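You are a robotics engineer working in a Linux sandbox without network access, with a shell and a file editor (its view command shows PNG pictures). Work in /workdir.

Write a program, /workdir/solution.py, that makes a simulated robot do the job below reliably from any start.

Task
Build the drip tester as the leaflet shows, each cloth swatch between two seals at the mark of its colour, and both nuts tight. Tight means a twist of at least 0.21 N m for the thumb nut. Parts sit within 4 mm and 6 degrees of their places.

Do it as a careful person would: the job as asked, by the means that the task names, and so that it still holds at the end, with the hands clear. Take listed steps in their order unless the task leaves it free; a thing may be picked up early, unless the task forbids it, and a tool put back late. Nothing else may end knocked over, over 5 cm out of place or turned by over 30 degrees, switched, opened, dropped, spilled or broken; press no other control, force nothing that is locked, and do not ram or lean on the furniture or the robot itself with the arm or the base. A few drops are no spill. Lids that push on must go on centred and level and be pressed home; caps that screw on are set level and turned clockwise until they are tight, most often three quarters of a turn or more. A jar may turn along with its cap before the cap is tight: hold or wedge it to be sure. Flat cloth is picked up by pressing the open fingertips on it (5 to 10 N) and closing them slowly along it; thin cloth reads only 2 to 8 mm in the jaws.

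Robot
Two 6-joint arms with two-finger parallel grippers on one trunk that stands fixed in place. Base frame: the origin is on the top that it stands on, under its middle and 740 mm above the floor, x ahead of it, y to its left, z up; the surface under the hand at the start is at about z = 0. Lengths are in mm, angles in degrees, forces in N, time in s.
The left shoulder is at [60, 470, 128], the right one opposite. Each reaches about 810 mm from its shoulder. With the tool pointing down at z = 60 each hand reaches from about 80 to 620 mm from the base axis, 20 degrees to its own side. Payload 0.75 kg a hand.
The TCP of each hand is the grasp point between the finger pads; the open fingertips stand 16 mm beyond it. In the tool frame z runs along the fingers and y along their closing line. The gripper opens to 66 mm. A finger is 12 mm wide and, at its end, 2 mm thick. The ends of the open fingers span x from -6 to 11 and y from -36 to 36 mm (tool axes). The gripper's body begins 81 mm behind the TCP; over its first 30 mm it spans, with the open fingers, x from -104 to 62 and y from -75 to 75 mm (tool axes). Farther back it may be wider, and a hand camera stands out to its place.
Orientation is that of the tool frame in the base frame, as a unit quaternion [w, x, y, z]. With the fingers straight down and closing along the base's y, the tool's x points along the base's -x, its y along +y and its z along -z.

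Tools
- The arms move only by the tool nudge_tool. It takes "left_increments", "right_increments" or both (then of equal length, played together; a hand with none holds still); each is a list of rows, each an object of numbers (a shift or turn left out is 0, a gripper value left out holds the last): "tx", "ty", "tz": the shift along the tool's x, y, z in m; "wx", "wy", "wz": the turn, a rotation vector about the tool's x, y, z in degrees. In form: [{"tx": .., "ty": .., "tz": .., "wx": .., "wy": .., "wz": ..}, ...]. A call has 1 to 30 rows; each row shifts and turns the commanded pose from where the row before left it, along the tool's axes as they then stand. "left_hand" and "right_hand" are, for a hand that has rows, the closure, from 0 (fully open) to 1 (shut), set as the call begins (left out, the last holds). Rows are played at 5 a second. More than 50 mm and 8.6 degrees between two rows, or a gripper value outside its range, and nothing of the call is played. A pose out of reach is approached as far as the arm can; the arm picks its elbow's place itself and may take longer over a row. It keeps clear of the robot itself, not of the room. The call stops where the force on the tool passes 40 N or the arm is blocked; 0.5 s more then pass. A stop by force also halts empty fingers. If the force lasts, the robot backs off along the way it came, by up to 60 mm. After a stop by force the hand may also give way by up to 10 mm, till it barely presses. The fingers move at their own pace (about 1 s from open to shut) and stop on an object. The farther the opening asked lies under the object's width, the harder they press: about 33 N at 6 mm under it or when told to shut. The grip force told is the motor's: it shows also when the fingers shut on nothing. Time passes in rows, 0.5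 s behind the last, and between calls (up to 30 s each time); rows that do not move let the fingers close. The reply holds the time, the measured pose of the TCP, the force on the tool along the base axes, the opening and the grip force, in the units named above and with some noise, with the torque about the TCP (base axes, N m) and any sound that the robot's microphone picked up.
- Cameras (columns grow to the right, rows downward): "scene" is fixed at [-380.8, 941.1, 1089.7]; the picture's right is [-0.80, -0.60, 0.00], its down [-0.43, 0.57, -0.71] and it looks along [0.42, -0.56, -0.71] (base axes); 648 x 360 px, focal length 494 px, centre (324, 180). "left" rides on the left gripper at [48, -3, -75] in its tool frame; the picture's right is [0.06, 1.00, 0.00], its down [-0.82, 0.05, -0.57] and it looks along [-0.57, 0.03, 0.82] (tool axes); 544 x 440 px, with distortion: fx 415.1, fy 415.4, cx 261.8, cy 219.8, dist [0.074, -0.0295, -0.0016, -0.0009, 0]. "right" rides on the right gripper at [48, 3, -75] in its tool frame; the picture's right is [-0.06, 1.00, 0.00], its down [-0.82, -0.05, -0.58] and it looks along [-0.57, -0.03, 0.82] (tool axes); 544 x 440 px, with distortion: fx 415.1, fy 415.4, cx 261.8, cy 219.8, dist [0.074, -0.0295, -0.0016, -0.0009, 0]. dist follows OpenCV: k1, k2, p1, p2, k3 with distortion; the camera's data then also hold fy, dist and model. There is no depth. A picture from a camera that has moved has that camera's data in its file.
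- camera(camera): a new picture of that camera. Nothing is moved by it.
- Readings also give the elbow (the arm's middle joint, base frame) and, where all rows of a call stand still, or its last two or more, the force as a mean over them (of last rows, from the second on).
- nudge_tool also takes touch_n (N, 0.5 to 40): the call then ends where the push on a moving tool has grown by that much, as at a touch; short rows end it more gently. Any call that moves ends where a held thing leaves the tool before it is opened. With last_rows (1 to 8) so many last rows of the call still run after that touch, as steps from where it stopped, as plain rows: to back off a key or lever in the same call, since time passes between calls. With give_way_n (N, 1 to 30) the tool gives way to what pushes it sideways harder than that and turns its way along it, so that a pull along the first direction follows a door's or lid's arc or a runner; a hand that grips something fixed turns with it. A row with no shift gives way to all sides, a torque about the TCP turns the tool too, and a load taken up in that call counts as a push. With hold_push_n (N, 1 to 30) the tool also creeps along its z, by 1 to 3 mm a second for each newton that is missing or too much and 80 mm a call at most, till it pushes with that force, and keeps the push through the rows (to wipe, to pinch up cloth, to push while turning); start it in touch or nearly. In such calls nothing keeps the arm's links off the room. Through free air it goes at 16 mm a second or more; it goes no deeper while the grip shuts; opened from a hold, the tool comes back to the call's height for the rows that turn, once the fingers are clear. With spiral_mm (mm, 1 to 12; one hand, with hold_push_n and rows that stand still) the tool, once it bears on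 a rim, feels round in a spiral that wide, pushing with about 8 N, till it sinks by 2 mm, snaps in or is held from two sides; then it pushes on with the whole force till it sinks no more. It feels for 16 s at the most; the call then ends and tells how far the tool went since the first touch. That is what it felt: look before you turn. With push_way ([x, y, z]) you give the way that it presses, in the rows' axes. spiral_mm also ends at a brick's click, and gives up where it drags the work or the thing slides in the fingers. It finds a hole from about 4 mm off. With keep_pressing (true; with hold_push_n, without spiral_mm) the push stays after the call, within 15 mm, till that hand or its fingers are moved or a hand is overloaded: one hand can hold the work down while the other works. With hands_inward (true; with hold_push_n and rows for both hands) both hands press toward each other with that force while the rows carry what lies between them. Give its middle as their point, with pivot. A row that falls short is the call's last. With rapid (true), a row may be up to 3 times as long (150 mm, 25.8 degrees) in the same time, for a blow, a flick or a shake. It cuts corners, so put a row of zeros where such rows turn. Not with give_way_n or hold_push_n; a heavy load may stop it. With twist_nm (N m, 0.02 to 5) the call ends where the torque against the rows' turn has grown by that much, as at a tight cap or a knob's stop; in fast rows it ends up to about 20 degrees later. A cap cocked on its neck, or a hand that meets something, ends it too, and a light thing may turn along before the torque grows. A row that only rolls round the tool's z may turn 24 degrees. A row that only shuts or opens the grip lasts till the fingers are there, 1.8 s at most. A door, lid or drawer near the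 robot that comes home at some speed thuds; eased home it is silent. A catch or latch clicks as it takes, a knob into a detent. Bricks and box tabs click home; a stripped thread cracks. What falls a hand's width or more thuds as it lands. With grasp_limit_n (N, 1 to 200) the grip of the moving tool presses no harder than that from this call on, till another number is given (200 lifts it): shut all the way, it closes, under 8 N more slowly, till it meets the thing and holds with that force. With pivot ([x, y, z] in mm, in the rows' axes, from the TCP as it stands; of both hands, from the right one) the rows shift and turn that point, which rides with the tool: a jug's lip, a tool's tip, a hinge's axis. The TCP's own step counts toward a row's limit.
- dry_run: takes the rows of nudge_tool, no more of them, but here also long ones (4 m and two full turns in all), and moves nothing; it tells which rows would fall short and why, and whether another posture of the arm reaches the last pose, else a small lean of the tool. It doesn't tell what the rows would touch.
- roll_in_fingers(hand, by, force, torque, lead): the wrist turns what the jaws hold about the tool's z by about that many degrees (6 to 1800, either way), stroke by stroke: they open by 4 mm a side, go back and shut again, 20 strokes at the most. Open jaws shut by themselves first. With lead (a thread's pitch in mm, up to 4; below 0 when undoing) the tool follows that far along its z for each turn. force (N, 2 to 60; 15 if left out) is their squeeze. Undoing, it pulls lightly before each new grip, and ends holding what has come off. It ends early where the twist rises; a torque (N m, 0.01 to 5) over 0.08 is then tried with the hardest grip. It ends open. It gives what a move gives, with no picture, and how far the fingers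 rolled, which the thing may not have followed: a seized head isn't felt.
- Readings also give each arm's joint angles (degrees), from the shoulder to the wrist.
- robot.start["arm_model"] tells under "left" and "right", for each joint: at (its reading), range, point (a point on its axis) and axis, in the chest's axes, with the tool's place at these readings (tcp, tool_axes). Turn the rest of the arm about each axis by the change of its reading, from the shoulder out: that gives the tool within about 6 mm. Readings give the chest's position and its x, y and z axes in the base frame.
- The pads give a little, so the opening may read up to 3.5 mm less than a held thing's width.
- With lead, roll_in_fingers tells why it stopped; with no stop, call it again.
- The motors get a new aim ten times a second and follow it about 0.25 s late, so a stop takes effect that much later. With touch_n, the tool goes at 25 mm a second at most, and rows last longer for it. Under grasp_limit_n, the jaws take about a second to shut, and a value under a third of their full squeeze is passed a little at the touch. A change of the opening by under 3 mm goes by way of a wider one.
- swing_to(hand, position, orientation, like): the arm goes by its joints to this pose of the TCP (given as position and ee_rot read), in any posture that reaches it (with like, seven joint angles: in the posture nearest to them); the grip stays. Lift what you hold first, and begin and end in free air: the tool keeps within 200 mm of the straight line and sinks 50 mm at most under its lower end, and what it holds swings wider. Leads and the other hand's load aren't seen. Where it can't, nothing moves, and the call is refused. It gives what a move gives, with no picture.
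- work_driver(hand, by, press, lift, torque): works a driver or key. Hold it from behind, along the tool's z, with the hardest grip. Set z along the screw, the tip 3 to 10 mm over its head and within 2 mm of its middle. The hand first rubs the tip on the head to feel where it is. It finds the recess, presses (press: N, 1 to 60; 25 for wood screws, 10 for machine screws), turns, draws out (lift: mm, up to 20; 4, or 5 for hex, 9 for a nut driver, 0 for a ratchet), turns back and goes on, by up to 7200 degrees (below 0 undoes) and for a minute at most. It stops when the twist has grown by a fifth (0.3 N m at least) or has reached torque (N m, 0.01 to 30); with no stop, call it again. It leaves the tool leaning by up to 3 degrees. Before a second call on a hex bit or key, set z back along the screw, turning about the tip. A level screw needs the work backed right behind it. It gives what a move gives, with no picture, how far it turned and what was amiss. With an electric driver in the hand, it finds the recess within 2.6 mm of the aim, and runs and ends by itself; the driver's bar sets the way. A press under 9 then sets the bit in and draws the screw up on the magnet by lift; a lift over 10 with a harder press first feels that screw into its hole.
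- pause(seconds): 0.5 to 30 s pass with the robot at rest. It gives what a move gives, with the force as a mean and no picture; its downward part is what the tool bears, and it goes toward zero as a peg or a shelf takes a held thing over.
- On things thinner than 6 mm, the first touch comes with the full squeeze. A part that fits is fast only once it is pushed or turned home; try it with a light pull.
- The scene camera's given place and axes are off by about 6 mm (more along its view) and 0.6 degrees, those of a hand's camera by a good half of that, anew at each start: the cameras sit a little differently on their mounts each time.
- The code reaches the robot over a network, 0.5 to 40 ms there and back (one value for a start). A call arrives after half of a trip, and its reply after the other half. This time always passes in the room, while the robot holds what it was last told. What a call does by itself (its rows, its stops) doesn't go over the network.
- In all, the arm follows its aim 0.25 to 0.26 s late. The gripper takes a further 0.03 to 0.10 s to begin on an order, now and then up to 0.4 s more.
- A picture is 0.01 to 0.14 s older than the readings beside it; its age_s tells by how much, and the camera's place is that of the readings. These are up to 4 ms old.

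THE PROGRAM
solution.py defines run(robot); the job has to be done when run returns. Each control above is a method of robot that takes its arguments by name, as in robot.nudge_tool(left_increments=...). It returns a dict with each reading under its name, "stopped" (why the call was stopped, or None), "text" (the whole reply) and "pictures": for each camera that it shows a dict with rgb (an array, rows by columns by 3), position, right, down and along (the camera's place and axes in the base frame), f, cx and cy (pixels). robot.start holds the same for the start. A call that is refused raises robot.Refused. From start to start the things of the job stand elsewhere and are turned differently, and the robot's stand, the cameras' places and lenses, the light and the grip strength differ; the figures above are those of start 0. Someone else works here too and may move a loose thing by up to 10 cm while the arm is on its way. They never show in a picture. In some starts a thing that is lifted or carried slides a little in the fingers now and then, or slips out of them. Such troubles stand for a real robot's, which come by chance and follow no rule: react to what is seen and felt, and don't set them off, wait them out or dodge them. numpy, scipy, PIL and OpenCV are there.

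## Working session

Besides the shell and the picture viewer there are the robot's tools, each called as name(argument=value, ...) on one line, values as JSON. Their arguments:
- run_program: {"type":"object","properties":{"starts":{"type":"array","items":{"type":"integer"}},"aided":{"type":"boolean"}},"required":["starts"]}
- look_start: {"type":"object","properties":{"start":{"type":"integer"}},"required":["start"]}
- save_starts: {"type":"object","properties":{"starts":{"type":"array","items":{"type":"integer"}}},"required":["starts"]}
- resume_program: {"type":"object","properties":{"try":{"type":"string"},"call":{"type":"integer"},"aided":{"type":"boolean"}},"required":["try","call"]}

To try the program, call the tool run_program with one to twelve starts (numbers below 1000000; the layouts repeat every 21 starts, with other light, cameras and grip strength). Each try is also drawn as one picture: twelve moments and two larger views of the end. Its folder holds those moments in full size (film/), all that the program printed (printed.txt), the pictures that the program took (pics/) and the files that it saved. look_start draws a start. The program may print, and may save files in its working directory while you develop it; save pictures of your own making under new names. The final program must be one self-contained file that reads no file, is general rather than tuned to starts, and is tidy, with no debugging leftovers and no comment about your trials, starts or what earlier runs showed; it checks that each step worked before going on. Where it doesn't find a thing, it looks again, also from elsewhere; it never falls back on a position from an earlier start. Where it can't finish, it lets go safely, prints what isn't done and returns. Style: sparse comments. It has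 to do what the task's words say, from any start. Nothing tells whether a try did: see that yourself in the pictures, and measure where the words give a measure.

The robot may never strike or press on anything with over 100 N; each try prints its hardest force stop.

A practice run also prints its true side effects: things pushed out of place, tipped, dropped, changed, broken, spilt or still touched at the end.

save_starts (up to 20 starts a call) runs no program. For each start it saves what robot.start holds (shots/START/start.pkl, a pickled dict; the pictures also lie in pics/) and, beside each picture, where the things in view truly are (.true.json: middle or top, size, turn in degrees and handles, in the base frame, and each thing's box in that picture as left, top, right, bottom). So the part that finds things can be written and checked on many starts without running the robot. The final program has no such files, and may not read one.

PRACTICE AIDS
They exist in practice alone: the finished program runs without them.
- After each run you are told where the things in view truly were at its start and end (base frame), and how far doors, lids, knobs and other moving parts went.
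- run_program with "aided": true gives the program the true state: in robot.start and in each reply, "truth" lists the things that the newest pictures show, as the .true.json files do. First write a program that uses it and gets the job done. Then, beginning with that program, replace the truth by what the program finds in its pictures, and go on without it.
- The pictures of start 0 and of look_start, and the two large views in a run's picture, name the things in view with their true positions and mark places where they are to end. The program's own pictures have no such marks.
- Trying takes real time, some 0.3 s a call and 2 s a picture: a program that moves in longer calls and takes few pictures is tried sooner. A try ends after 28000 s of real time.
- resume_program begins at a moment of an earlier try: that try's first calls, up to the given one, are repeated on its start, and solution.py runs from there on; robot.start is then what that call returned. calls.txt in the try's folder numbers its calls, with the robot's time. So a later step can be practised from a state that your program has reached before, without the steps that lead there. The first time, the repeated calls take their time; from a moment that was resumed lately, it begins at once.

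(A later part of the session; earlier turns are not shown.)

```bash
cd /workdir; cat src/a_geom.py src/b_shapes.py src/c_parts.py
```

```text
"""Builds the drip tester with two arms, guided by the hand cameras.

Lengths are in mm and angles in degrees; poses are 4x4 matrices in the base frame.
"""
import copy
import itertools

import cv2
import numpy as np
from numpy.linalg import inv, norm
from scipy.linalg import block_diag
from scipy.spatial import ConvexHull
from scipy.spatial.transform import Rotation

# ---------------------------------------------------------------- geometry

DEG = np.pi / 180
UP = np.array([0.0, 0.0, 1.0])


def rot_x(angle):
    c, s = np.cos(angle * DEG), np.sin(angle * DEG)
    return np.array([[1, 0, 0], [0, c, -s], [0, s, c]])


def rot_y(angle):
    c, s = np.cos(angle * DEG), np.sin(angle * DEG)
    return np.array([[c, 0, s], [0, 1, 0], [-s, 0, c]])


def rot_z(angle):
    c, s = np.cos(angle * DEG), np.sin(angle * DEG)
    return np.array([[c, -s, 0], [s, c, 0], [0, 0, 1]])


def frame(position=(0, 0, 0), rotation=np.eye(3)):
    pose = np.eye(4)
    pose[:3, :3], pose[:3, 3] = rotation, position
    return pose


def shifted(pose, by):
    return frame(pose[:3, 3] + by, pose[:3, :3])


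def apply(pose, points):
    return np.asarray(points) @ pose[:3, :3].T + pose[:3, 3]


def rotvec(rotation):
    return Rotation.from_matrix(rotation).as_rotvec(degrees=True)


def from_rotvec(vector):
    return Rotation.from_rotvec(vector, degrees=True).as_matrix()


def heading(vector):
    return np.arctan2(vector[1], vector[0]) / DEG


def wrap(angle):
    return (angle + 180) % 360 - 180


def angle_between(a, b):
    return np.arctan2(norm(np.cross(a, b)), np.dot(a, b)) / DEG


def stepped(pose, step):
    """The pose shifted along and turned about its own axes."""
    return pose @ frame(step[:3], from_rotvec(step[3:]))


def step_between(a, b):
    relative = inv(a) @ b
    return np.r_[relative[:3, 3], rotvec(relative[:3, :3])]


def sphere(points):
    centre = (points.min(0) + points.max(0)) / 2
    return centre, norm(points - centre, axis=1).max()


def hull(points):
    return np.unique(ConvexHull(points).equations.round(6), axis=0)


def outside(planes, points):
    """How far each point lies outside a convex body, at the least."""
    return (planes[:, :3] @ points.T + planes[:, 3:]).max(0)


def twists(pose):
    """Columns: the motion (about the origin) that each entry of a step gives."""
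    axes = pose[:3, :3]
    return np.block([[axes, np.cross(pose[:3, 3], axes.T).T * DEG], [np.zeros((3, 3)), axes * DEG]])


# -------------------------------------------------------------- kinematics

SIDE = {"left": -1, "right": 1}
SHOULDER = {"left": np.array([60.0, 470, 128]), "right": np.array([60.0, -470, 128])}
UPPER_ARM, FOREARM, HAND = np.array([60.0, 0, 300]), 300.0, 199.7
JOINT_MIN = np.array([-175.0, -104, 2, -175, -105, -175])
JOINT_MAX = np.array([175.0, 70, 178, 175, 126, 175])
DOWN = np.diag([-1.0, 1, -1])


def chain(hand, q):
    """The tool's pose, the joints' axes and a point on each axis."""
    s = SIDE[hand]
    waist = rot_z(s * q[0])
    upper = waist @ rot_y(q[1])
    fore = upper @ rot_y(q[2])
    rolled = fore @ rot_z(s * q[3])
    tool = rolled @ rot_y(q[4]) @ rot_z(s * q[5])
    shoulder = SHOULDER[hand]
    elbow = shoulder + upper @ UPPER_ARM
    wrist = elbow + FOREARM * fore[:, 2]
    axes = np.array([s * UP, waist[:, 1], waist[:, 1], s * fore[:, 2], rolled[:, 1], s * tool[:, 2]])
    return frame(wrist + HAND * tool[:, 2], tool), axes, np.array([shoulder, shoulder, elbow, wrist, wrist, wrist])


def forward(hand, q):
    return chain(hand, q)[0]


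def joint_twists(hand, q):
    _, axes, points = chain(hand, q)
    return np.vstack([np.cross(points, axes).T, axes.T]) * DEG


def gravity(hand, q):
    """The torque (N m) of the arm's own weight on each joint."""
    tool, axes, points = chain(hand, q)
    masses = np.array([(points[1] + points[2]) / 2, (points[2] + points[3]) / 2, apply(tool, [-10, 0, -110])])
    return np.array([axis @ np.cross(masses[first:] - point, -0.0085 * UP).sum(0)
                     for axis, point, first in zip(axes, points, (0, 0, 1, 2, 2, 2))])


def inverse(hand, pose):
    """Joint angles with the elbow up, or None where the pose is out of reach."""
    wrist = pose[:3, 3] - HAND * pose[:3, 2] - SHOULDER[hand]
    upper, reach = norm(UPPER_ARM), norm(wrist)
    if not 60 < reach < upper + FOREARM - 1:
        return None
    crank = np.arctan2(UPPER_ARM[0], UPPER_ARM[2]) / DEG
    waist = heading(wrist)
    shoulder = (np.arccos(wrist[2] / reach)
                - np.arccos((upper**2 + reach**2 - FOREARM**2) / (2 * upper * reach))) / DEG - crank
    elbow = 180 + crank - np.arccos((upper**2 + FOREARM**2 - reach**2) / (2 * upper * FOREARM)) / DEG
    w = (rot_z(waist) @ rot_y(shoulder + elbow)).T @ pose[:3, :3]
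    s = SIDE[hand]
    q = np.array([s * waist, shoulder, elbow, s * heading(w[:, 2]),
                  np.arccos(np.clip(w[2, 2], -1, 1)) / DEG, s * heading([-w[2, 0], w[2, 1]])])
    return q if np.all(q > JOINT_MIN) and np.all(q < JOINT_MAX) else None


def tool_pose(position, yaw, tilt=0):
    """The fingers point down, tilted toward the heading `yaw`; the camera rides behind."""
    return frame(position, rot_z(yaw) @ rot_y(-tilt) @ DOWN)


# ------------------------------------------------------------------ shapes

TABLE, WHITE, BLACK, GREY, TEAL, ORANGE, BLUE, YELLOW, BRASS, GLASS, WOOD, STEEL, MIRROR, BORE, VAGUE = range(15)


def line(a, b, spacing):
    """Points along a line, and its direction."""
    a, b = np.asarray(a, float), np.asarray(b, float)
    count = max(1, round(norm(b - a) / spacing))
    return a + np.outer((np.arange(count) + 0.5) / count, b - a), np.tile((b - a) / norm(b - a), (count, 1))


def circle(x, y, radius, z, arc=0.0):
    t = np.linspace(0, 2 * np.pi, 16 + 4 * int(radius / 3), endpoint=False) + 0.01
    t = t[np.abs(np.cos(t)) >= arc]
    return np.c_[x + radius * np.cos(t), y + radius * np.sin(t), z + 0 * t], np.c_[-np.sin(t), np.cos(t), 0 * t]


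class Shape:
    """Surfaces to cast rays at, samples of their edges, and a cloud of points to keep clear of."""

    def __init__(self):
        self.cones, self.discs, self.prisms = np.zeros((0, 8)), np.zeros((0, 7)), []
        self.points, self.tangents = np.zeros((0, 3)), np.zeros((0, 3))
        self.cloud, self.centre, self.radius = np.zeros((0, 3)), np.zeros(3), 0.0

    def add_edge(self, points, tangents):
        self.points = np.vstack([self.points, points])
        self.tangents = np.vstack([self.tangents, tangents])
        self.add_cloud(points)

    def add_cloud(self, points):
        cloud = np.vstack([self.cloud, points])
        self.cloud = cloud[np.unique((cloud / 3).round(), axis=0, return_index=True)[1]]
        self.centre, self.radius = sphere(cloud)

    def lathe(self, profile, x=0.0, y=0.0, arc=0.0):
        """Rows of the profile: radius, height, material of the face up to the next row.

        With `arc`, only the sectors where |cos| of the azimuth exceeds it are there.
        """
        for (r0, z0, material), (r1, z1, _) in zip(profile, profile[1:]):
            if z0 == z1:
                self.discs = np.vstack([self.discs, [x, y, min(r0, r1), max(r0, r1), z0, arc, material]])
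            else:
                self.cones = np.vstack([self.cones, [x, y, r0, z0, (r1 - r0) / (z1 - z0), z1, arc, material]])
                for radius, z in np.linspace((r0, z0), (r1, z1), int(abs(z1 - z0) / 12) + 2)[1:-1]:
                    self.add_cloud(circle(x, y, radius, z, arc)[0])
        for radius, z in dict.fromkeys(row[:2] for row in profile if row[0] > 0):
            self.add_edge(*circle(x, y, radius, z, arc))
        return self

    def prism(self, lower, upper, material, holes=(), spacing=4.0):
        """The convex body between two loops; holes (x, y, radius) go through along z."""
        height = upper[0][2] - lower[0][2]
        for loop in (lower, upper) if height > 1 else (upper,):
            for a, b in zip(loop, np.roll(loop, 1, 0)):
                self.add_edge(*line(a, b, spacing))
        for loop in np.linspace(lower, upper, int(height / 20) + 2)[1:-1]:
            self.add_cloud(np.vstack([line(a, b, 20)[0] for a, b in zip(loop, np.roll(loop, 1, 0))]))
        if height > 20:
            for a, b in zip(lower, upper):
                self.add_edge(*line(a, b, spacing))
        self.prisms.append((hull(np.vstack([lower, upper])), holes, material))
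        for x, y, radius in holes:
            self.lathe([(radius, upper[0][2], material), (radius, lower[0][2], material)], x, y)
        return self

    def slab(self, size, z0, z1, material, corner=0.0, holes=(), x=0.0, y=0.0):
        t = np.arange(3) * 45 if corner else np.zeros(1)
        loop = np.array([(rot_z(90 * k) @ [corner * np.cos(a * DEG), corner * np.sin(a * DEG), 0])
                         + [x + sx * (size[0] / 2 - corner), y + sy * (size[1] / 2 - corner), 0]
                         for k, (sx, sy) in enumerate([(1, 1), (-1, 1), (-1, -1), (1, -1)]) for a in t])
        return self.prism(loop + z0 * UP, loop + z1 * UP, material, holes)

    def edges(self, eye):
        """The fixed edge samples and those of the round faces' outlines as seen from `eye`."""
        points, tangents = [self.points], [self.tangents]
        for x, y, r0, z0, slope, z1, arc, _ in self.cones:
            cosine = (r0 + slope * (eye[2] - z0)) / (np.hypot(eye[0] - x, eye[1] - y) + 1e-9)
            if abs(cosine) < 1 and not arc and abs(z1 - z0) > 3:
                count = int(abs(z1 - z0) / 4) + 1
                rise = (np.arange(count) + 0.5) / count * (z1 - z0)
                for sign in (-1, 1):
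                    t = np.arctan2(eye[1] - y, eye[0] - x) + sign * np.arccos(cosine)
                    way = np.array([slope * np.cos(t), slope * np.sin(t), 1])
                    points.append([x + r0 * np.cos(t), y + r0 * np.sin(t), z0] + np.outer(rise, way))
                    tangents.append(np.tile(way / norm(way), (count, 1)))
        return np.vstack(points), np.vstack(tangents)

    def cast(self, eye, rays):
        """Range and material of what each ray meets first."""
        dx, dy, dz = (rays[:, k:k + 1] for k in range(3))
        ranges, materials = [], []
        with np.errstate(all="ignore"):
            if len(self.cones):
                x, y, r0, z0, slope, z1, arc, material = self.cones.T
                ox, oy, level = eye[0] - x, eye[1] - y, r0 + slope * (eye[2] - z0)
                a = dx**2 + dy**2 - (slope * dz)**2
                b = ox * dx + oy * dy - level * slope * dz
                root = np.sqrt(b**2 - a * (ox**2 + oy**2 - level**2))
                for t in ((-b - root) / a, (-b + root) / a):
                    z = eye[2] + t * dz
                    hit = (t > 0) & ((z - z0) * (z - z1) <= 0) & (np.abs(ox + t * dx) >= arc * r0)
                    ranges.append(np.where(hit, t, np.inf))
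                    materials.append(material)
            if len(self.discs):
                x, y, r0, r1, z, arc, material = self.discs.T
                t = (z - eye[2]) / dz
                px = eye[0] - x + t * dx
                r = np.hypot(px, eye[1] - y + t * dy)
                ranges.append(np.where((t > 0) & (r >= r0) & (r <= r1) & (np.abs(px) >= arc * r), t, np.inf))
                materials.append(material)
            for planes, holes, material in self.prisms:
                rate = rays @ planes[:, :3].T + 1e-12
                t = -(planes[:, :3] @ eye + planes[:, 3]) / rate
                enter = np.where(rate < 0, t, -np.inf).max(1)
                hit = (enter > 0) & (enter < np.where(rate > 0, t, np.inf).min(1))
                for x, y, radius in holes:
                    hit &= np.hypot(eye[0] - x + enter * rays[:, 0], eye[1] - y + enter * rays[:, 1]) > radius
                ranges.append(np.where(hit, enter, np.inf)[:, None])
                materials.append([material])
        ranges = np.hstack(ranges)
        first = ranges.argmin(1)
        return ranges[np.arange(len(rays)), first], np.concatenate(materials).astype(int)[first]


def pipe(outer, inner, z0, z1, material):
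    return [(r, z, material) for r, z in [(inner, z0), (outer, z0), (outer, z1), (inner, z1), (inner, z0)]]


def solid(material, *profile):
    return [(r, z, material) for r, z in profile]


def cast(scene, eye, rays):
    """Range, material and index of what each ray meets first among the (shape, pose) pairs or on the table."""
    ranges = eye[2] / np.maximum(-rays[:, 2], 1e-3)
    materials = np.where(on_table(eye + ranges[:, None] * rays), TABLE, VAGUE)
    owners = np.full(len(rays), -1)
    for index, (shape, pose) in enumerate(scene):
        local_eye, local_rays = (eye - pose[:3, 3]) @ pose[:3, :3], rays @ pose[:3, :3]
        centre = shape.centre - local_eye
        near = np.flatnonzero(centre @ centre - np.maximum(local_rays @ centre, 0)**2 < (shape.radius + 3)**2)
        if len(near):
            found, material = shape.cast(local_eye, local_rays[near])
            first = found < ranges[near]
            ranges[near[first]], materials[near[first]], owners[near[first]] = found[first], material[first], index
    return ranges, materials, owners


def on_table(points):
    return (points[:, 0] > -60) & (points[:, 0] < 720) & (np.abs(points[:, 1]) < 720)


# ------------------------------------------------------------------- parts

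ENDS = (-1, 1)
ROD, STATION, FLOOR, ROD_TOP = 106.6, 40.0, 13.4, 127.0


def base_shape():
    shape = Shape().slab((260, 116), 0, FLOOR, GREY, 2).slab((241.6, 20.5), FLOOR, FLOOR + 0.1, WHITE, y=-44.2)
    for end, colour in zip(ENDS, (BLUE, ORANGE)):
        shape.slab((42.4, 14.4), FLOOR, FLOOR + 0.2, colour, 2, x=end * 48.3, y=-44.3)
        shape.lathe(solid(MIRROR, (4, FLOOR), (4, ROD_TOP - 1), (3, ROD_TOP), (0, ROD_TOP)), end * ROD)
        shape.lathe(pipe(23.6, 22.1, FLOOR, FLOOR + 2.6, GREY), end * STATION)
    return shape


def pair(x, radius):
    return [(end * x, 0, radius) for end in ENDS]


def white_shape():
    shape = Shape().slab((248, 56), 0, 10, WHITE, 4, pair(STATION, 13.3) + pair(ROD, 5.7))
    for end in ENDS:
        shape.lathe(pipe(9.4, 5.7, 10, 34, WHITE), end * ROD)
        shape.lathe(pipe(27, 22.7, 10, 29.7, WHITE), end * STATION, arc=0.7)
    return shape


def teal_shape():
    shape = Shape().slab((248, 56), 0, 10, TEAL, 4, pair(STATION, 11.7) + pair(ROD, 5.6))
    for end in ENDS:
        shape.lathe(pipe(20, 16.3, 10, 28, TEAL), end * STATION)
    return shape


def yoke_shape():
    shape = Shape().slab((122, 42), 10.7, 17, GREY, 4, pair(STATION, 7.9))
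    for end in ENDS:
        shape.lathe(pipe(19.3, 16, 0, 10.7, GREY), end * STATION)
    return shape


def hoop_shape(colour):
    return Shape().lathe(solid(colour, (0, 4), (18, 4), (18, 0), (22, 0), (22, 8), (18, 8), (18, 4)))


def leaflet_shape():
    corners = np.array([[-210, 0, 0], [210, 0, 0], [210, 150, 0], [-210, 150, 0]])
    return Shape().prism(corners, corners * [1, 0.02, 0] + [0, 142, 260], WHITE, spacing=8)


class Kind:
    """What is known of a sort of thing.

    The fingers close over `width` at the height `grip`, tilted by one of `tilts` (best first) when it is
    built in. `rests` are the angles by which it may lie tipped over.
    """

    def __init__(self, name, shape, colour, count=1, width=0, grip=0, tilts=(), rests=()):
        self.name, self.shape, self.colour, self.count = name, shape, colour, count
        self.width, self.grip, self.tilts, self.rests = width, grip, tilts, rests
        self.round = not shape.prisms
        self.low, self.high = shape.points.min(0), shape.points.max(0)
        self.height = self.high[2]
        self.planes = hull(shape.points)

    def resting(self, tipped):
        """Its pose when it lies on the table, centred over the origin."""
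        turned = frame(rotation=rot_y(tipped))
        return shifted(turned, -apply(turned, self.height / 2 * UP) * [1, 1, 0]
                       - apply(turned, self.shape.points)[:, 2].min() * UP)


BASE = Kind("base", base_shape(), GREY)
LEAFLET = Kind("leaflet", leaflet_shape(), WHITE)
BLOCK = Kind("wooden block", Shape().slab((142, 40), 0, 26, WOOD, 4, pair(48, 8.5)), WOOD)
LOWER = Kind("white plate", white_shape(), WHITE, 1, 56, 6, (10, 0, 20, 30, 40))
UPPER = Kind("teal plate", teal_shape(), TEAL, 1, 56, 6, (10, 0, 20, 30, 40))
YOKE = Kind("yoke", yoke_shape(), GREY, 1, 42, 14, (20, 10, 30, 0, 40, 50))
FUNNEL = Kind("funnel", Shape().lathe(solid(YELLOW, (3, 0), (5.5, 0), (5.5, 13.5), (11.4, 13.5), (11.4, 21.5), (26, 48),
                                            (26, 56), (23, 56), (23, 48), (4, 17.5), (3, 0))),
              YELLOW, 2, 52, 52, (20, 30, 10, 40, 50), (68,))
TUBE = Kind("tube", Shape().lathe(pipe(15, 12.5, 0, 120, GLASS)), GLASS, 2, 30, 92, (0, 10, 20), (90,))
CUP = Kind("cup", Shape().lathe(solid(WHITE, (0, 0), (20, 0), (20, 36), (17, 36), (17, 3), (0, 3))),
           WHITE, 2, 40, 26, (10, 0, 20, 30, 40), (90, 180))
SEAL = Kind("seal", Shape().lathe(pipe(22, 13.5, 0, 8, BLACK)), BLACK, 4, 44, 6, (10, 0, 20, 30))
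BLUE_HOOP = Kind("blue hoop", hoop_shape(BLUE), BLUE, 1, 44, 6, (10, 0, 20, 30))
ORANGE_HOOP = Kind("orange hoop", hoop_shape(ORANGE), ORANGE, 1, 44, 6, (10, 0, 20, 30))
NUT = Kind("nut", Shape().lathe(solid(BRASS, (4.7, 0), (13.5, 0), (15, 2), (15, 14.5), (14, 15.5), (4.7, 15.5), (4.7, 0))),
           BRASS, 2, 30, 8, (0,), (90,))
SLEEVE = Kind("sleeve", Shape().lathe([(5, 0, STEEL), (10, 0, MIRROR), (10, 50, STEEL), (5, 50, BORE), (5, 0, BORE)]),
              STEEL, 2, 20, 36, (10, 0, 20, 30), (90,))
KINDS = (BASE, LEAFLET, LOWER, UPPER, BLOCK, YOKE, FUNNEL, TUBE, CUP, SEAL, BLUE_HOOP, ORANGE_HOOP, NUT, SLEEVE)

# --------------------------------------------------------- the robot's body

OPEN = 65.9
ARM_FOOT = Shape().lathe(solid(VAGUE, (105, 0), (105, 15), (75, 15), (65, 100), (50, 180), (0, 180)))
POLE = Shape().lathe(solid(VAGUE, (50, 0), (50, 20), (22, 40), (22, 600), (0, 600)))
FIXTURES = [(ARM_FOOT, frame(shoulder * [1, 1, 0])) for shoulder in SHOULDER.values()] + [(POLE, frame())]
FINGER_OUTLINE = np.array([[17, 19.8, -25], [8.88, 1.67, 16], [8.88, 0.07, 16], [-1.08, 0, 16], [-15.8, 4.07, -25]])


def finger_shape(side):
    """What a finger hides from its own camera."""
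    corners = np.vstack([FINGER_OUTLINE[1:4], [[22, 30.7, -50], [-24.6, 6.5, -50], [24, 5, -50], [-20, 70, -50],
                                               [15, 70, -50]]]) * [1, side, 1]
    shape = Shape()
    shape.add_cloud(corners)
    shape.prisms.append((hull(corners), (), VAGUE))
    return shape


FINGERS = {side: finger_shape(side) for side in ENDS}
MOUNT = {hand: frame([48, 3 * s, -74.5], rot_z(3.45 * s) @ rot_y(-35.1) @ rot_z(90)) for hand, s in SIDE.items()}
```

```bash
cd /workdir; cat src/d_vision.py src/e_world.py
```

```text
# ---------------------------------------------------------------- pictures

# For each material, the least and the most of log(red/green), log(blue/green) and log(brightness),
# with the table's colour as the unit.
TONES = np.array([
    [[-0.03, -0.06, -0.9], [0.04, 0.05, 0.4]],  # TABLE
    [[-0.14, 0.09, -0.5], [-0.04, 0.26, 0.8]],  # WHITE
    [[-0.20, -0.03, -4.0], [0.04, 0.30, -1.0]],  # BLACK
    [[-0.17, 0.15, -1.2], [-0.07, 0.29, -0.25]],  # GREY
    [[-3.00, 0.00, -2.5], [-0.45, 0.40, 0.3]],  # TEAL
    [[0.38, -2.00, -2.0], [2.00, 0.10, 0.5]],  # ORANGE
    [[-1.00, 0.60, -2.0], [0.20, 3.00, 0.3]],  # BLUE
    [[0.00, -4.00, -2.2], [0.40, -0.50, 0.4]],  # YELLOW
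    [[-0.08, -4.00, -2.5], [0.50, -0.25, 0.6]],  # BRASS
    [[-0.40, 0.08, -1.1], [-0.18, 0.36, 0.3]],  # GLASS
    [[0.11, -0.45, -1.2], [0.35, -0.08, 0.3]],  # WOOD
    [[-0.16, 0.10, -0.8], [-0.05, 0.30, 0.8]],  # STEEL
    [[-0.16, -0.08, -1.5], [0.06, 0.28, 0.8]],  # MIRROR
    [[-0.25, -0.20, -4.0], [0.20, 0.35, -0.5]],  # BORE
    [[-9.00, -9.00, -9.0], [9.00, 9.00, 9.0]],  # VAGUE
], np.float32)
TONE_BLUR = np.array([0.04, 0.05, 0.25], np.float32)
ALIKE = np.all((TONES.mean(1)[:, None] > TONES[:, 0]) & (TONES.mean(1)[:, None] < TONES[:, 1]), axis=2)
DISTINCT = ~(ALIKE | ALIKE.T)
BORDER = 12


def tones(colours, table):
    red, green, blue = np.moveaxis(np.log(colours * (200 / table).astype(np.float32) + 10), -1, 0)
    return red - green, blue - green, (red + green + blue) / 3 - np.float32(np.log(210))


def table_colour(colours, guess):
    """The colour of those pixels that share the guess's hue, if there are enough of them."""
    red, blue, bright = tones(colours, guess)
    table = (np.abs(red) < 0.04) & (np.abs(blue) < 0.06) & (bright > -0.8)
    return np.median(colours[table], axis=0) if table.mean() > 0.05 else guess


class View:
    """A hand's picture, freed of distortion, with the readings that go with it."""

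    def __init__(self, picture, arm):
        self.arm, self.q, self.width = arm, arm.q, arm.width
        self.lens = np.array([[picture["f"], 0, picture["cx"]], [0, picture["fy"], picture["cy"]], [0, 0, 1]])
        self.size = np.array(picture["rgb"].shape[1::-1])
        maps = cv2.initUndistortRectifyMap(self.lens, np.array(picture["dist"]), None, self.lens,
                                           tuple(self.size.tolist()), cv2.CV_32FC1)
        rgb = cv2.remap(np.ascontiguousarray(picture["rgb"]), *maps, cv2.INTER_CUBIC, borderMode=cv2.BORDER_REPLICATE)
        self.image = cv2.GaussianBlur(rgb.astype(np.float32), (0, 0), 0.7)
        self.suits = None

    def grade(self, table):
        """Works out how well each pixel suits each material, from 0 to 255."""
        channels = tones(self.image, table)
        self.suits = np.empty((len(TONES), *self.image.shape[:2]), np.uint8)
        for material, (low, high) in enumerate(TONES):
            off = [np.maximum(a - c, c - b) / blur for c, a, b, blur in zip(channels, low, high, TONE_BLUR)]
            self.suits[material] = 255 * np.clip(1 - np.maximum(np.maximum(off[0], off[1]), off[2]), 0, 1)

    def suit(self, materials, pixels):
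        u, v = (np.clip(pixels[..., k] + 0.5, 0, self.size[k] - 1).astype(int) for k in (0, 1))
        return self.suits[materials, v, u] / np.float32(255)

    def shows(self, pixels):
        return np.all((pixels > BORDER) & (pixels < self.size - BORDER), axis=-1)

    def project(self, camera, points):
        local = (points - camera[:3, 3]) @ camera[:3, :3]
        return (local @ self.lens.T)[..., :2] / np.maximum(local[..., 2:], 1)

    def trace(self, camera, points, tangents):
        """The pixels of edge samples and the edges' normals there."""
        pixels = self.project(camera, points)
        along = self.project(camera, points + 0.1 * tangents) - pixels
        return pixels, np.c_[along[:, 1], -along[:, 0]] / (norm(along, axis=1)[:, None] + 1e-12)

    def rays(self, camera, pixels):
        rays = np.c_[pixels, np.ones(len(pixels))] @ inv(self.lens).T @ camera[:3, :3].T
        return rays / norm(rays, axis=1)[:, None]

    def rates(self, camera, points, normals):
        """How far a twist moves each point's pixel along its normal."""
        local = (points - camera[:3, 3]) @ camera[:3, :3]
        depth = np.maximum(local[:, 2:], 1)
        across = normals * np.diag(self.lens)[:2] / depth
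        shift = np.c_[across, -(across * local[:, :2] / depth).sum(1)] @ camera[:3, :3].T
        return np.c_[shift, np.cross(points, shift)]

    def search(self, pixels, normals, sides, radius):
        """The offset of the likeliest edge along each normal, and how far it is to be trusted."""
        offsets = np.arange(-np.ceil(radius) - 2.5, np.ceil(radius) + 2.6, 0.5)
        spots = (pixels[:, None] + offsets[:, None] * normals[:, None]).astype(np.float32)
        colours = cv2.remap(self.image, spots[..., 0], spots[..., 1], cv2.INTER_CUBIC, borderMode=cv2.BORDER_REPLICATE)
        slope = norm(colours[:, 5:-3] - colours[:, 3:-5], axis=2)
        before, middle, after = slope[:, :-2], slope[:, 1:-1], slope[:, 2:]
        trust = (np.clip((middle - 2.5) / 7, 0, 1) * ((middle >= before) & (middle > after))
                 * (0.1 + 0.9 * self.suit(sides[:, :1], spots[:, :-10]))
                 * (0.1 + 0.9 * self.suit(sides[:, 1:], spots[:, 10:])))
        offsets = offsets[5:-5]
        best = np.arange(len(pixels)), np.argmax(trust * np.minimum(middle, 50)**0.5 * np.exp(-(offsets / radius)**2), 1)
        bend = np.minimum(before[best] - 2 * middle[best] + after[best], -1e-6)
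        return offsets[best[1]] + np.clip(0.25 * (before[best] - after[best]) / bend, -0.5, 0.5), trust[best]


def visible_edges(view, camera, scene, everywhere=False):
    """Points, tangents and the materials to either side of the edges that the scene's first shape shows."""
    shape, pose = scene[0]
    points, tangents = shape.edges(apply(inv(pose), camera[:3, 3]))
    places = apply(pose, points)
    pixels, normals = view.trace(camera, places, tangents @ pose[:3, :3].T)
    keep = np.flatnonzero(((places - camera[:3, 3]) @ camera[:3, 2] > 30) & (view.shows(pixels) | everywhere))
    keep = keep[np.linspace(0, len(keep) - 1, min(len(keep), 500)).astype(int)]
    beside = np.vstack([pixels[keep] + offset * normals[keep] for offset in (-2, -0.15, 0.15, 2)])
    ranges, materials, owners = (a.reshape(4, -1) for a in cast(scene, camera[:3, 3], view.rays(camera, beside)))
    beyond = ranges[1:3] - norm(places[keep] - camera[:3, 3], axis=1)
    seen = (beyond.min(0) > -2) & np.any((owners[1:3] == 0) & (beyond < 3), axis=0)
    seen &= (materials[0] == materials[1]) & (materials[2] == materials[3]) & np.all(materials != VAGUE, axis=0)
    return points[keep[seen]], tangents[keep[seen]], materials[1:3, seen].T


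# ------------------------------------------------------------------ belief

class Belief:
    """A Kalman filter over the arms' errors and the poses of the things."""

    def __init__(self):
        self.x, self.cov = np.zeros(0), np.zeros((0, 0))

    def add(self, sigmas):
        self.x = np.r_[self.x, np.zeros(len(sigmas))]
        self.cov = block_diag(self.cov, np.diag(np.square(sigmas)))
        return slice(len(self.x) - len(sigmas), len(self.x))

    def loosen(self, slot, sigmas, keep=1.0):
        self.x[slot] *= keep
        self.cov[slot] *= keep
        self.cov[:, slot] *= keep
        self.cov[slot, slot] += np.diag(np.square(sigmas))


class Thing:
    """A thing on the table, in a hand or on the base: `parent` is None, the arm or the base."""

    def __init__(self, belief, kind):
        self.belief, self.kind, self.slot = belief, kind, belief.add(np.zeros(6))
        self.parent, self.anchor, self.offset = None, frame(), frame()
        self.lost, self.dropped, self.agreement = False, False, 0.0

    def put(self, parent, anchor, offset, sigmas):
        """The sigmas tell how far it may be shifted along and turned about the anchor's axes."""
        self.parent, self.anchor, self.offset = parent, anchor, offset
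        self.belief.loosen(self.slot, sigmas, keep=0)

    @property
    def hinge(self):
        own = stepped(self.anchor, self.belief.x[self.slot])
        return self.parent.pose @ own if self.parent else own

    @property
    def pose(self):
        return self.hinge @ self.offset

    def motion(self):
        """Columns: the twist that each entry of the belief gives it."""
        motion = self.parent.motion() if self.parent else np.zeros((6, len(self.belief.x)))
        motion[:, self.slot] += twists(self.hinge)
        return motion


class Hand:
    """Where a hand and its camera truly are, given the readings of the joints."""

    SLACK = np.array([0.7, 0.7, 0.7, 0.2, 0.2, 0.2])

    def __init__(self, belief, name):
        self.belief, self.name = belief, name
        self.joints = belief.add([1.5, 1, 1, 2.2, 1.6, 2.2, 0.15, 0.3, 0.5, 0.5])
        self.flange = belief.add([0.7, 0.7, 0.7, 0.3, 0.3, 0.3])
        self.slack = belief.add(self.SLACK)
        self.mount = belief.add([2.5, 2.5, 4.5, 0.25, 0.25, 0.25])
        self.q, self.last_seen, self.width, self.table, self.held = np.zeros(6), np.zeros(6), OPEN, None, None

    def bends(self, q):
        """How the joints' zero errors and their give under the arm's weight add to the readings."""
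        return np.c_[np.eye(6), np.diag(gravity(self.name, q))[:, 1:5]]

    def pose_at(self, q):
        x = self.belief.x
        return stepped(forward(self.name, q + self.bends(q) @ x[self.joints]), x[self.flange] + x[self.slack])

    def joints_for(self, pose):
        """The readings at which the tool truly has this pose, or None."""
        x = self.belief.x
        q = inverse(self.name, pose @ inv(stepped(frame(), x[self.flange] + x[self.slack])))
        return None if q is None else q - self.bends(q - x[self.joints][:6]) @ x[self.joints]

    @property
    def pose(self):
        return self.pose_at(self.q)

    @property
    def camera(self):
        return self.pose @ stepped(MOUNT[self.name], self.belief.x[self.mount])

    def motion(self):
        motion, bends = np.zeros((6, len(self.belief.x))), self.bends(self.q)
        motion[:, self.joints] = joint_twists(self.name, self.q + bends @ self.belief.x[self.joints]) @ bends
        motion[:, self.flange] = motion[:, self.slack] = twists(self.pose)
        return motion

    def camera_motion(self):
        motion = self.motion()
        motion[:, self.mount] = twists(self.camera)
        return motion

    def fingers(self):
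        pose = self.pose
        return [(shape, pose @ frame([0, side * self.width / 2, 0])) for side, shape in FINGERS.items()]

    def age(self):
        """What the model of the arm misses stays much the same only over short moves."""
        keep = 0.98 * np.exp(-norm(self.q - self.last_seen) / 40)
        self.belief.loosen(self.slack, self.SLACK * np.sqrt(1 - keep**2), keep)
        self.last_seen = self.q


class Fit:
    """Moves the belief till a thing's edges lie on those in a picture."""

    def __init__(self, view, thing):
        self.view, self.thing, self.belief = view, thing, thing.belief
        self.prior = self.belief.x.copy()
        self.link = thing.motion() - view.arm.camera_motion()
        self.gain = self.belief.cov @ self.link.T
        self.spread = self.link @ self.gain
        self.information, self.count, self.agreement = np.zeros((6, 6)), 0, 0.0
        self.unsettled = self.spread

    def placed(self, edges):
        camera, pose = self.view.arm.camera, self.thing.pose
        points = apply(pose, edges[0])
        return (camera, points, *self.view.trace(camera, points, edges[1] @ pose[:3, :3].T))

    def slide(self, edges):
        """Tries all likely shifts in the picture, takes the best and gives its score."""
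        keep = np.flatnonzero(DISTINCT[tuple(edges[2].T)])
        if len(keep) < 6:
            return 0.0
        edges = [a[keep[::len(keep) // 90 + 1]] for a in edges]
        view, sides = self.view, edges[2]
        camera, points, pixels, normals = self.placed(edges)
        middle = points[np.argsort(norm(pixels - view.size / 2, axis=1))[:len(points) // 2]].mean(0)
        rates = view.rates(camera, np.array([middle, middle]), np.eye(2))
        scatter = rates @ self.spread @ rates.T + 0.01 * np.eye(2)
        ways = self.gain @ rates.T @ inv(scatter)
        self.unsettled = self.spread - self.link @ ways @ rates @ self.spread
        variances, axes = np.linalg.eigh(scatter)
        sigmas = np.minimum(np.sqrt(variances), 120)
        step = max(1.5, np.sqrt(sigmas.prod() / 80))
        grid = np.array(list(itertools.product(*(np.arange(-n, n + 1) * step for n in (3.5 * sigmas / step).round()))))
        oddness = norm(grid / np.maximum(sigmas, step / 2), axis=1)
        shifts, oddness = grid[oddness < 3.6] @ axes.T, oddness[oddness < 3.6]
        moves = np.array([twist[:3] + np.cross(twist[3:], points) for twist in (self.link @ ways).T])
        spots = view.project(camera, points + np.tensordot(shifts, moves, 1))
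        reach = max(2, step) * normals
        match = view.suit(sides[:, 0], spots - reach) * view.suit(sides[:, 1], spots + reach)
        scores = np.where(view.shows(spots), match, 0.2).mean(1) * (1 - 0.01 * oddness**2)
        self.belief.x = self.prior + ways @ shifts[scores.argmax()]
        return scores.max()

    def settle(self, edges):
        if len(edges[0]) < 6:
            self.count, self.agreement = 0, 0.0
            return
        view, sides = self.view, edges[2]
        telling = DISTINCT[tuple(sides.T)]
        camera, points, pixels, normals = self.placed(edges)
        noise = np.hypot(0.5, 0.25 * view.lens[0, 0] / norm(points - camera[:3, 3], axis=1))
        rates = view.rates(camera, points, normals)
        doubt = np.sqrt(np.abs((rates @ self.unsettled * rates).sum(1)).max())
        least = 2.2 * np.median(noise) + 0.7
        for radius in np.geomspace(np.clip(2.5 * doubt, least + 1.5, 16), least, 5):
            offsets, trust = view.search(pixels, normals, sides, radius)
            weights = (trust * np.where(telling, 1, 0.4 * min(1, 4 / radius)**2) * view.shows(pixels)
                       / (1 + (2 * offsets / radius)**2)**2 / noise**2 * min(0.5, 40 / len(points)))
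            self.information = rates.T @ (rates * weights[:, None])
            pull = rates.T @ (weights * offsets) + self.information @ self.link @ (self.belief.x - self.prior)
            self.pull = np.linalg.solve(np.eye(6) + self.information @ self.spread, pull)
            self.belief.x = self.prior + self.gain @ self.pull
            camera, points, pixels, normals = self.placed(edges)
            rates = view.rates(camera, points, normals)
        offsets, trust = view.search(pixels, normals, sides, least)
        self.count = telling.sum()
        self.agreement = np.sum(telling & (trust > 0.25) & (np.abs(offsets) < 0.8 * least)) / max(self.count, 1)
        self.unsettled = np.linalg.solve(np.eye(6) + self.spread @ self.information, self.spread)

    def surprise(self):
        """How many sigmas the fit lies from what was believed."""
        return np.sqrt(abs(self.pull @ self.spread @ self.pull))

    def vagueness(self):
        """How well the fit tells where the thing is, seen from the camera."""
        rates = np.c_[np.eye(3), np.cross(self.thing.pose[:3, 3], np.eye(3))]
        return np.sqrt(np.linalg.eigvalsh(rates @ self.unsettled @ rates.T).max())

    def accept(self):
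        learnt = np.linalg.solve(np.eye(6) + self.information @ self.spread, self.information)
        cov = self.belief.cov - self.gain @ learnt @ self.gain.T
        self.belief.cov = (cov + cov.T) / 2
        self.thing.agreement, self.thing.lost = self.agreement, False

    def reject(self):
        self.belief.x = self.prior.copy()


# ------------------------------------------------------------------- world

class World:
    """The things that have been seen so far."""

    def __init__(self):
        self.belief, self.things, self.spare = Belief(), [], None

    def all_of(self, kind):
        return [thing for thing in self.things if thing.kind is kind]

    def missing(self):
        return [kind for kind in KINDS if sum(not thing.lost for thing in self.all_of(kind)) < kind.count]

    def scene(self, view, first=None):
        shown = [first] * (first is not None) + [t for t in self.things if t is not first and not t.lost]
        return [(thing.kind.shape, thing.pose) for thing in shown] + view.arm.fingers() + FIXTURES

    def edges(self, view, thing):
        return visible_edges(view, view.arm.camera, self.scene(view, thing))

    def calibrate(self, arm, views):
        """Finds the table's colour and, from the fingers' outline, how the camera sits on its mount."""
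        colours = np.vstack([view.image[::6, ::6].reshape(-1, 3) for view in views])
        warm = (colours[:, 1] > 70) & (colours[:, 0] > 1.12 * colours[:, 2])
        arm.table = table_colour(colours, np.median(colours[warm if warm.mean() > 0.2 else ...], axis=0))
        blend = copy.copy(views[0])
        blend.image = np.median([view.image for view in views], axis=0)
        blend.grade(arm.table)
        pieces = [line(*(FINGER_OUTLINE[[k, k + 1]] + [0, views[0].width / 2, 0])[::side] * [1, side, 1], spacing)
                  for side in ENDS for k, spacing in ((0, 1.5), (2, 0.7), (3, 1.5))]
        points, tangents = (np.vstack(a) for a in zip(*pieces))
        edges = points, tangents, np.tile([TABLE, BLACK], (len(points), 1))
        fingers = Thing(self.belief, None)
        fingers.put(arm, frame(), frame(), np.zeros(6))
        fit = Fit(blend, fingers)
        fit.slide(edges)
        fit.settle(edges)
        fit.settle(edges)
        fit.accept()
        return fit.agreement > 0.6

    def see(self, view, sought=()):
        """Brings the belief up to date with a picture, and looks for what is sought or missing."""
        arm = view.arm
        arm.q, arm.width = view.q, view.width
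        arm.age()
        arm.table = (arm.table + table_colour(view.image[::6, ::6].reshape(-1, 3), arm.table)) / 2
        view.grade(arm.table)
        for thing in self.things:
            thing.agreement = None
            self.belief.loosen(thing.slot, self.freedom(thing) * (0.12 if thing is arm.held else 0.015))
        camera = arm.camera
        shown = {thing: view.shows(view.project(camera, apply(thing.pose, thing.kind.shape.cloud))).sum()
                 / norm(thing.pose[:3, 3] - camera[:3, 3]) for thing in self.things if not thing.lost}
        for thing in sorted(shown, key=lambda t: (t is not arm.held, t.kind is LEAFLET, -shown[t])):
            if shown[thing] and norm(thing.pose[:3, 3] - camera[:3, 3]) < 650 + thing.kind.high[0]:
                self.track(view, thing)
        self.discover(view, [kind for kind in KINDS if kind in sought or kind in self.missing()])
        view.suits = None

    def freedom(self, thing):
        """How far a thing may have been knocked, along and about the axes of its anchor."""
        turn = 0 if thing.kind.round else 1
        if isinstance(thing.parent, Hand):
            return np.array([4, 0.7, 4, 1.5, 8, 2])
        if thing.parent:
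            return np.array([2, 2, 1.5, 1.5, 1.5, turn])
        if thing.kind is FUNNEL or thing.dropped or thing.offset[2, 2] < 0.9:
            return np.array([6, 6, 3, 3, 3, 6])
        return np.array([6, 6, 0, 0, 0, 3 * turn])

    def match(self, view, thing, edges):
        fit = Fit(view, thing)
        before = view.project(view.arm.camera, apply(thing.pose, edges[0]))
        fit.slide(edges)
        fit.settle(edges)
        if np.abs(view.project(view.arm.camera, apply(thing.pose, edges[0])) - before).max() > 5:
            fit.settle(self.edges(view, thing))
        return fit

    def track(self, view, thing):
        edges = self.edges(view, thing)
        if DISTINCT[tuple(edges[2].T)].sum() < 8:
            return
        fit = self.match(view, thing, edges)
        if fit.agreement >= 0.75 and fit.surprise() < 5:
            return fit.accept()
        tight = fit.agreement if fit.count >= 8 and fit.surprise() < 5 else 0
        found, cov = self.belief.x, self.belief.cov.copy()
        fit.reject()
        self.belief.loosen(thing.slot, self.freedom(thing))
        loose = self.match(view, thing, edges)
        if loose.agreement >= max(0.6, tight + 0.12) and loose.count >= 14:
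            return loose.accept()
        self.belief.x, self.belief.cov = found, cov
        if tight >= 0.5:
            return fit.accept()
        fit.reject()
        thing.agreement = fit.agreement
        near = norm(thing.pose[:3, 3] - view.arm.camera[:3, 3]) < 500
        if not thing.parent and near and fit.count >= (20 if thing.kind.round else 60) and fit.agreement < 0.3:
            thing.lost = True

    def unexplained(self, view):
        """The pixels that should show the bare table."""
        camera, (width, height) = view.arm.camera, view.size
        pixels = np.mgrid[1.5:width:4, 1.5:height:4].T.reshape(-1, 2)
        ranges, materials, _ = cast(self.scene(view), camera[:3, 3], view.rays(camera, pixels))
        bare = ((materials == TABLE) & (ranges < 700)).reshape(-1, len(np.arange(1.5, width, 4))).astype(np.uint8)
        return cv2.erode(cv2.resize(bare, (width, height), interpolation=cv2.INTER_NEAREST), np.ones((5, 5))) > 0

    def discover(self, view, kinds):
        bare = self.unexplained(view) if kinds else None
        for kind in kinds:
            while any(self.adopt(view, kind, seeds) for seeds in self.candidates(view, kind, bare)):
                bare = self.unexplained(view)

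    def candidates(self, view, kind, bare):
        """For each patch of the kind's colour, poses from which to start a fit."""
        camera = view.arm.camera
        size = kind.high - kind.low
        patches = cv2.morphologyEx(((view.suits[kind.colour] > 128) & bare).astype(np.uint8), cv2.MORPH_OPEN, np.ones((2, 2)))
        _, labels, stats, _ = cv2.connectedComponentsWithStats(cv2.morphologyEx(patches, cv2.MORPH_CLOSE, np.ones((3, 3))))
        by_table = cv2.dilate(view.suits[TABLE], np.ones((7, 7))) > 200

        def dropped(mask, height):
            rays = view.rays(camera, np.argwhere(mask)[:, ::-1])
            return camera[:3, 3] + rays * ((camera[2, 3] - height) / np.maximum(-rays[:, 2:], 0.05))

        for label in 1 + np.argsort(-stats[1:, cv2.CC_STAT_AREA])[:8]:
            if stats[label, cv2.CC_STAT_AREA] < 25:
                break
            patch = labels == label
            level = kind.height * (1 if kind is SLEEVE else 0.55) if kind.round else 7 * (kind is not LEAFLET)
            middle = dropped(patch, level).mean(0)
            area = stats[label, cv2.CC_STAT_AREA] * (norm(middle - camera[:3, 3]) / view.lens[0, 0])**2
            if area < 0.15 * min(size[0] * size[1], 40000) or area > 4 * size[0] * max(size[1:]):
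                continue
            if kind.round:
                yield self.round_seeds(kind, lambda height: dropped(patch, height).mean(0))
            else:
                yield self.straight_seeds(kind, middle, dropped(patch & by_table, level))

    def round_seeds(self, kind, middle_at):
        fallen = kind is FUNNEL or any(thing.lost and thing.dropped for thing in self.all_of(kind))
        seeds = []
        for tipped in (0, *kind.rests) if fallen else (0,):
            lying = 0 < tipped < 180
            middle = middle_at(kind.width / 2 if lying else kind.height * (1 if kind is SLEEVE else 0.55))
            sigma = 5 + 0.15 * kind.height
            sigmas = [sigma, sigma, 2.5 * fallen, 2 * fallen, 4 * fallen, 10 * lying]
            seeds += [(frame(middle * [1, 1, 0], rot_z(yaw)), kind.resting(tipped), sigmas)
                      for yaw in (range(0, 360, 20) if lying else (0,))]
        return seeds

    def straight_seeds(self, kind, middle, rim):
        """Lays a long side of the kind along the straightest stretches of the patch's rim."""
        seeds = []
        for _ in range(2):
            if len(rim) < 20:
                break
            normals = np.array([rot_z(angle)[1] for angle in range(0, 180, 2)])
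            levels = ((rim - middle) @ normals.T / 4).round()
            tallies = [np.unique(column, return_counts=True) for column in levels.T]
            best = np.argmax([counts.max() for _, counts in tallies])
            on_line = np.abs(levels[:, best] - tallies[best][0][tallies[best][1].argmax()]) < 1.5
            inward = normals[best] * np.sign((middle - rim[on_line].mean(0)) @ normals[best])
            along = rim[on_line] @ np.cross(inward, UP)
            centre = (rim[on_line][along.argmin()] + rim[on_line][along.argmax()]) / 2 - kind.low[1] * inward
            sigma = max(2 * kind.high[0] - np.ptp(along), 0) / 5 + 5
            seeds += [(frame(centre * [1, 1, 0], rot_z(heading(inward) - 90 + flip)), frame(), [sigma, 5, 0, 0, 0, 3])
                      for flip in ((0, 180) if kind is BASE else (0,))]
            rim = rim[~on_line]
        return seeds

    def adopt(self, view, kind, seeds):
        """Takes the best of the seeds for a thing of this kind, if the picture bears it out."""
        if not seeds:
            return False
        lost = [thing for thing in self.all_of(kind) if thing.lost]
        self.spare = self.spare or Thing(self.belief, kind)
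        thing = min(lost, key=lambda t: norm(t.pose[:3, 3] - seeds[0][0][:3, 3])) if lost else self.spare
        thing.kind = kind
        before = self.belief.x.copy(), self.belief.cov.copy(), thing.anchor, thing.offset
        trials = []
        for anchor, offset, sigmas in seeds:
            thing.put(None, anchor, offset, np.multiply(sigmas, [1, 1, 0, 0, 0, 0]))
            trials.append((self.slid(view, thing), thing.hinge, offset, sigmas))
        fits = []
        for score, anchor, offset, sigmas in sorted(trials, key=lambda trial: -trial[0])[:3]:
            if score > 0.3:
                thing.put(None, anchor, offset, np.maximum(sigmas, [15, 15, 0, 0, 0, 0]))
                fit = self.settled(view, thing)
                fits.append((fit.agreement * self.convincing(view, fit), thing.hinge, offset, sigmas))
        if fits and max(fit[0] for fit in fits) >= 0.7:
            _, anchor, offset, sigmas = max(fits, key=lambda fit: fit[0])
            thing.put(None, anchor, offset, np.multiply(sigmas, [0, 0, 1, 1, 1, 4]) + [60, 60, 0, 0, 0, 0])
            self.settled(view, thing, alone=False).accept()
            if thing is self.spare:
                self.things.append(thing)
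                self.spare = None
            return True
        self.belief.x, self.belief.cov, thing.anchor, thing.offset = before
        return False

    def own_fit(self, view, thing):
        """A fit that moves the thing alone."""
        fit = Fit(view, thing)
        fit.link = np.zeros_like(fit.link)
        fit.link[:, thing.slot] = twists(thing.hinge)
        fit.gain = self.belief.cov @ fit.link.T
        fit.spread = fit.unsettled = fit.link @ fit.gain
        return fit

    def slid(self, view, thing):
        edges = visible_edges(view, view.arm.camera, [(thing.kind.shape, thing.pose)], everywhere=True)
        return self.own_fit(view, thing).slide(edges)

    def settled(self, view, thing, alone=True):
        fit = self.own_fit(view, thing) if alone else Fit(view, thing)
        if thing.kind.round or not alone:
            fit.unsettled = fit.spread * 1e-4
        for _ in range(1 + alone):
            fit.settle(self.edges(view, thing))
        return fit

    def convincing(self, view, fit):
        thing = fit.thing
        whole = visible_edges(view, view.arm.camera, [(thing.kind.shape, thing.pose)], everywhere=True)[2]
        share = fit.count / max(DISTINCT[tuple(whole.T)].sum(), 1)
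        centre = apply(thing.pose, thing.kind.shape.centre)
        crowded = any(outside(other.kind.planes, apply(inv(other.pose), [centre]))[0] < -3
                      for other in self.things if other is not thing and not other.lost and not other.parent
                      and not thing.dropped)
        return (fit.count >= 12 and share > (0.6 if thing.kind.round else 0.1 if thing.kind is LEAFLET else 0.35)
                and fit.vagueness() < 3 and not crowded)
```

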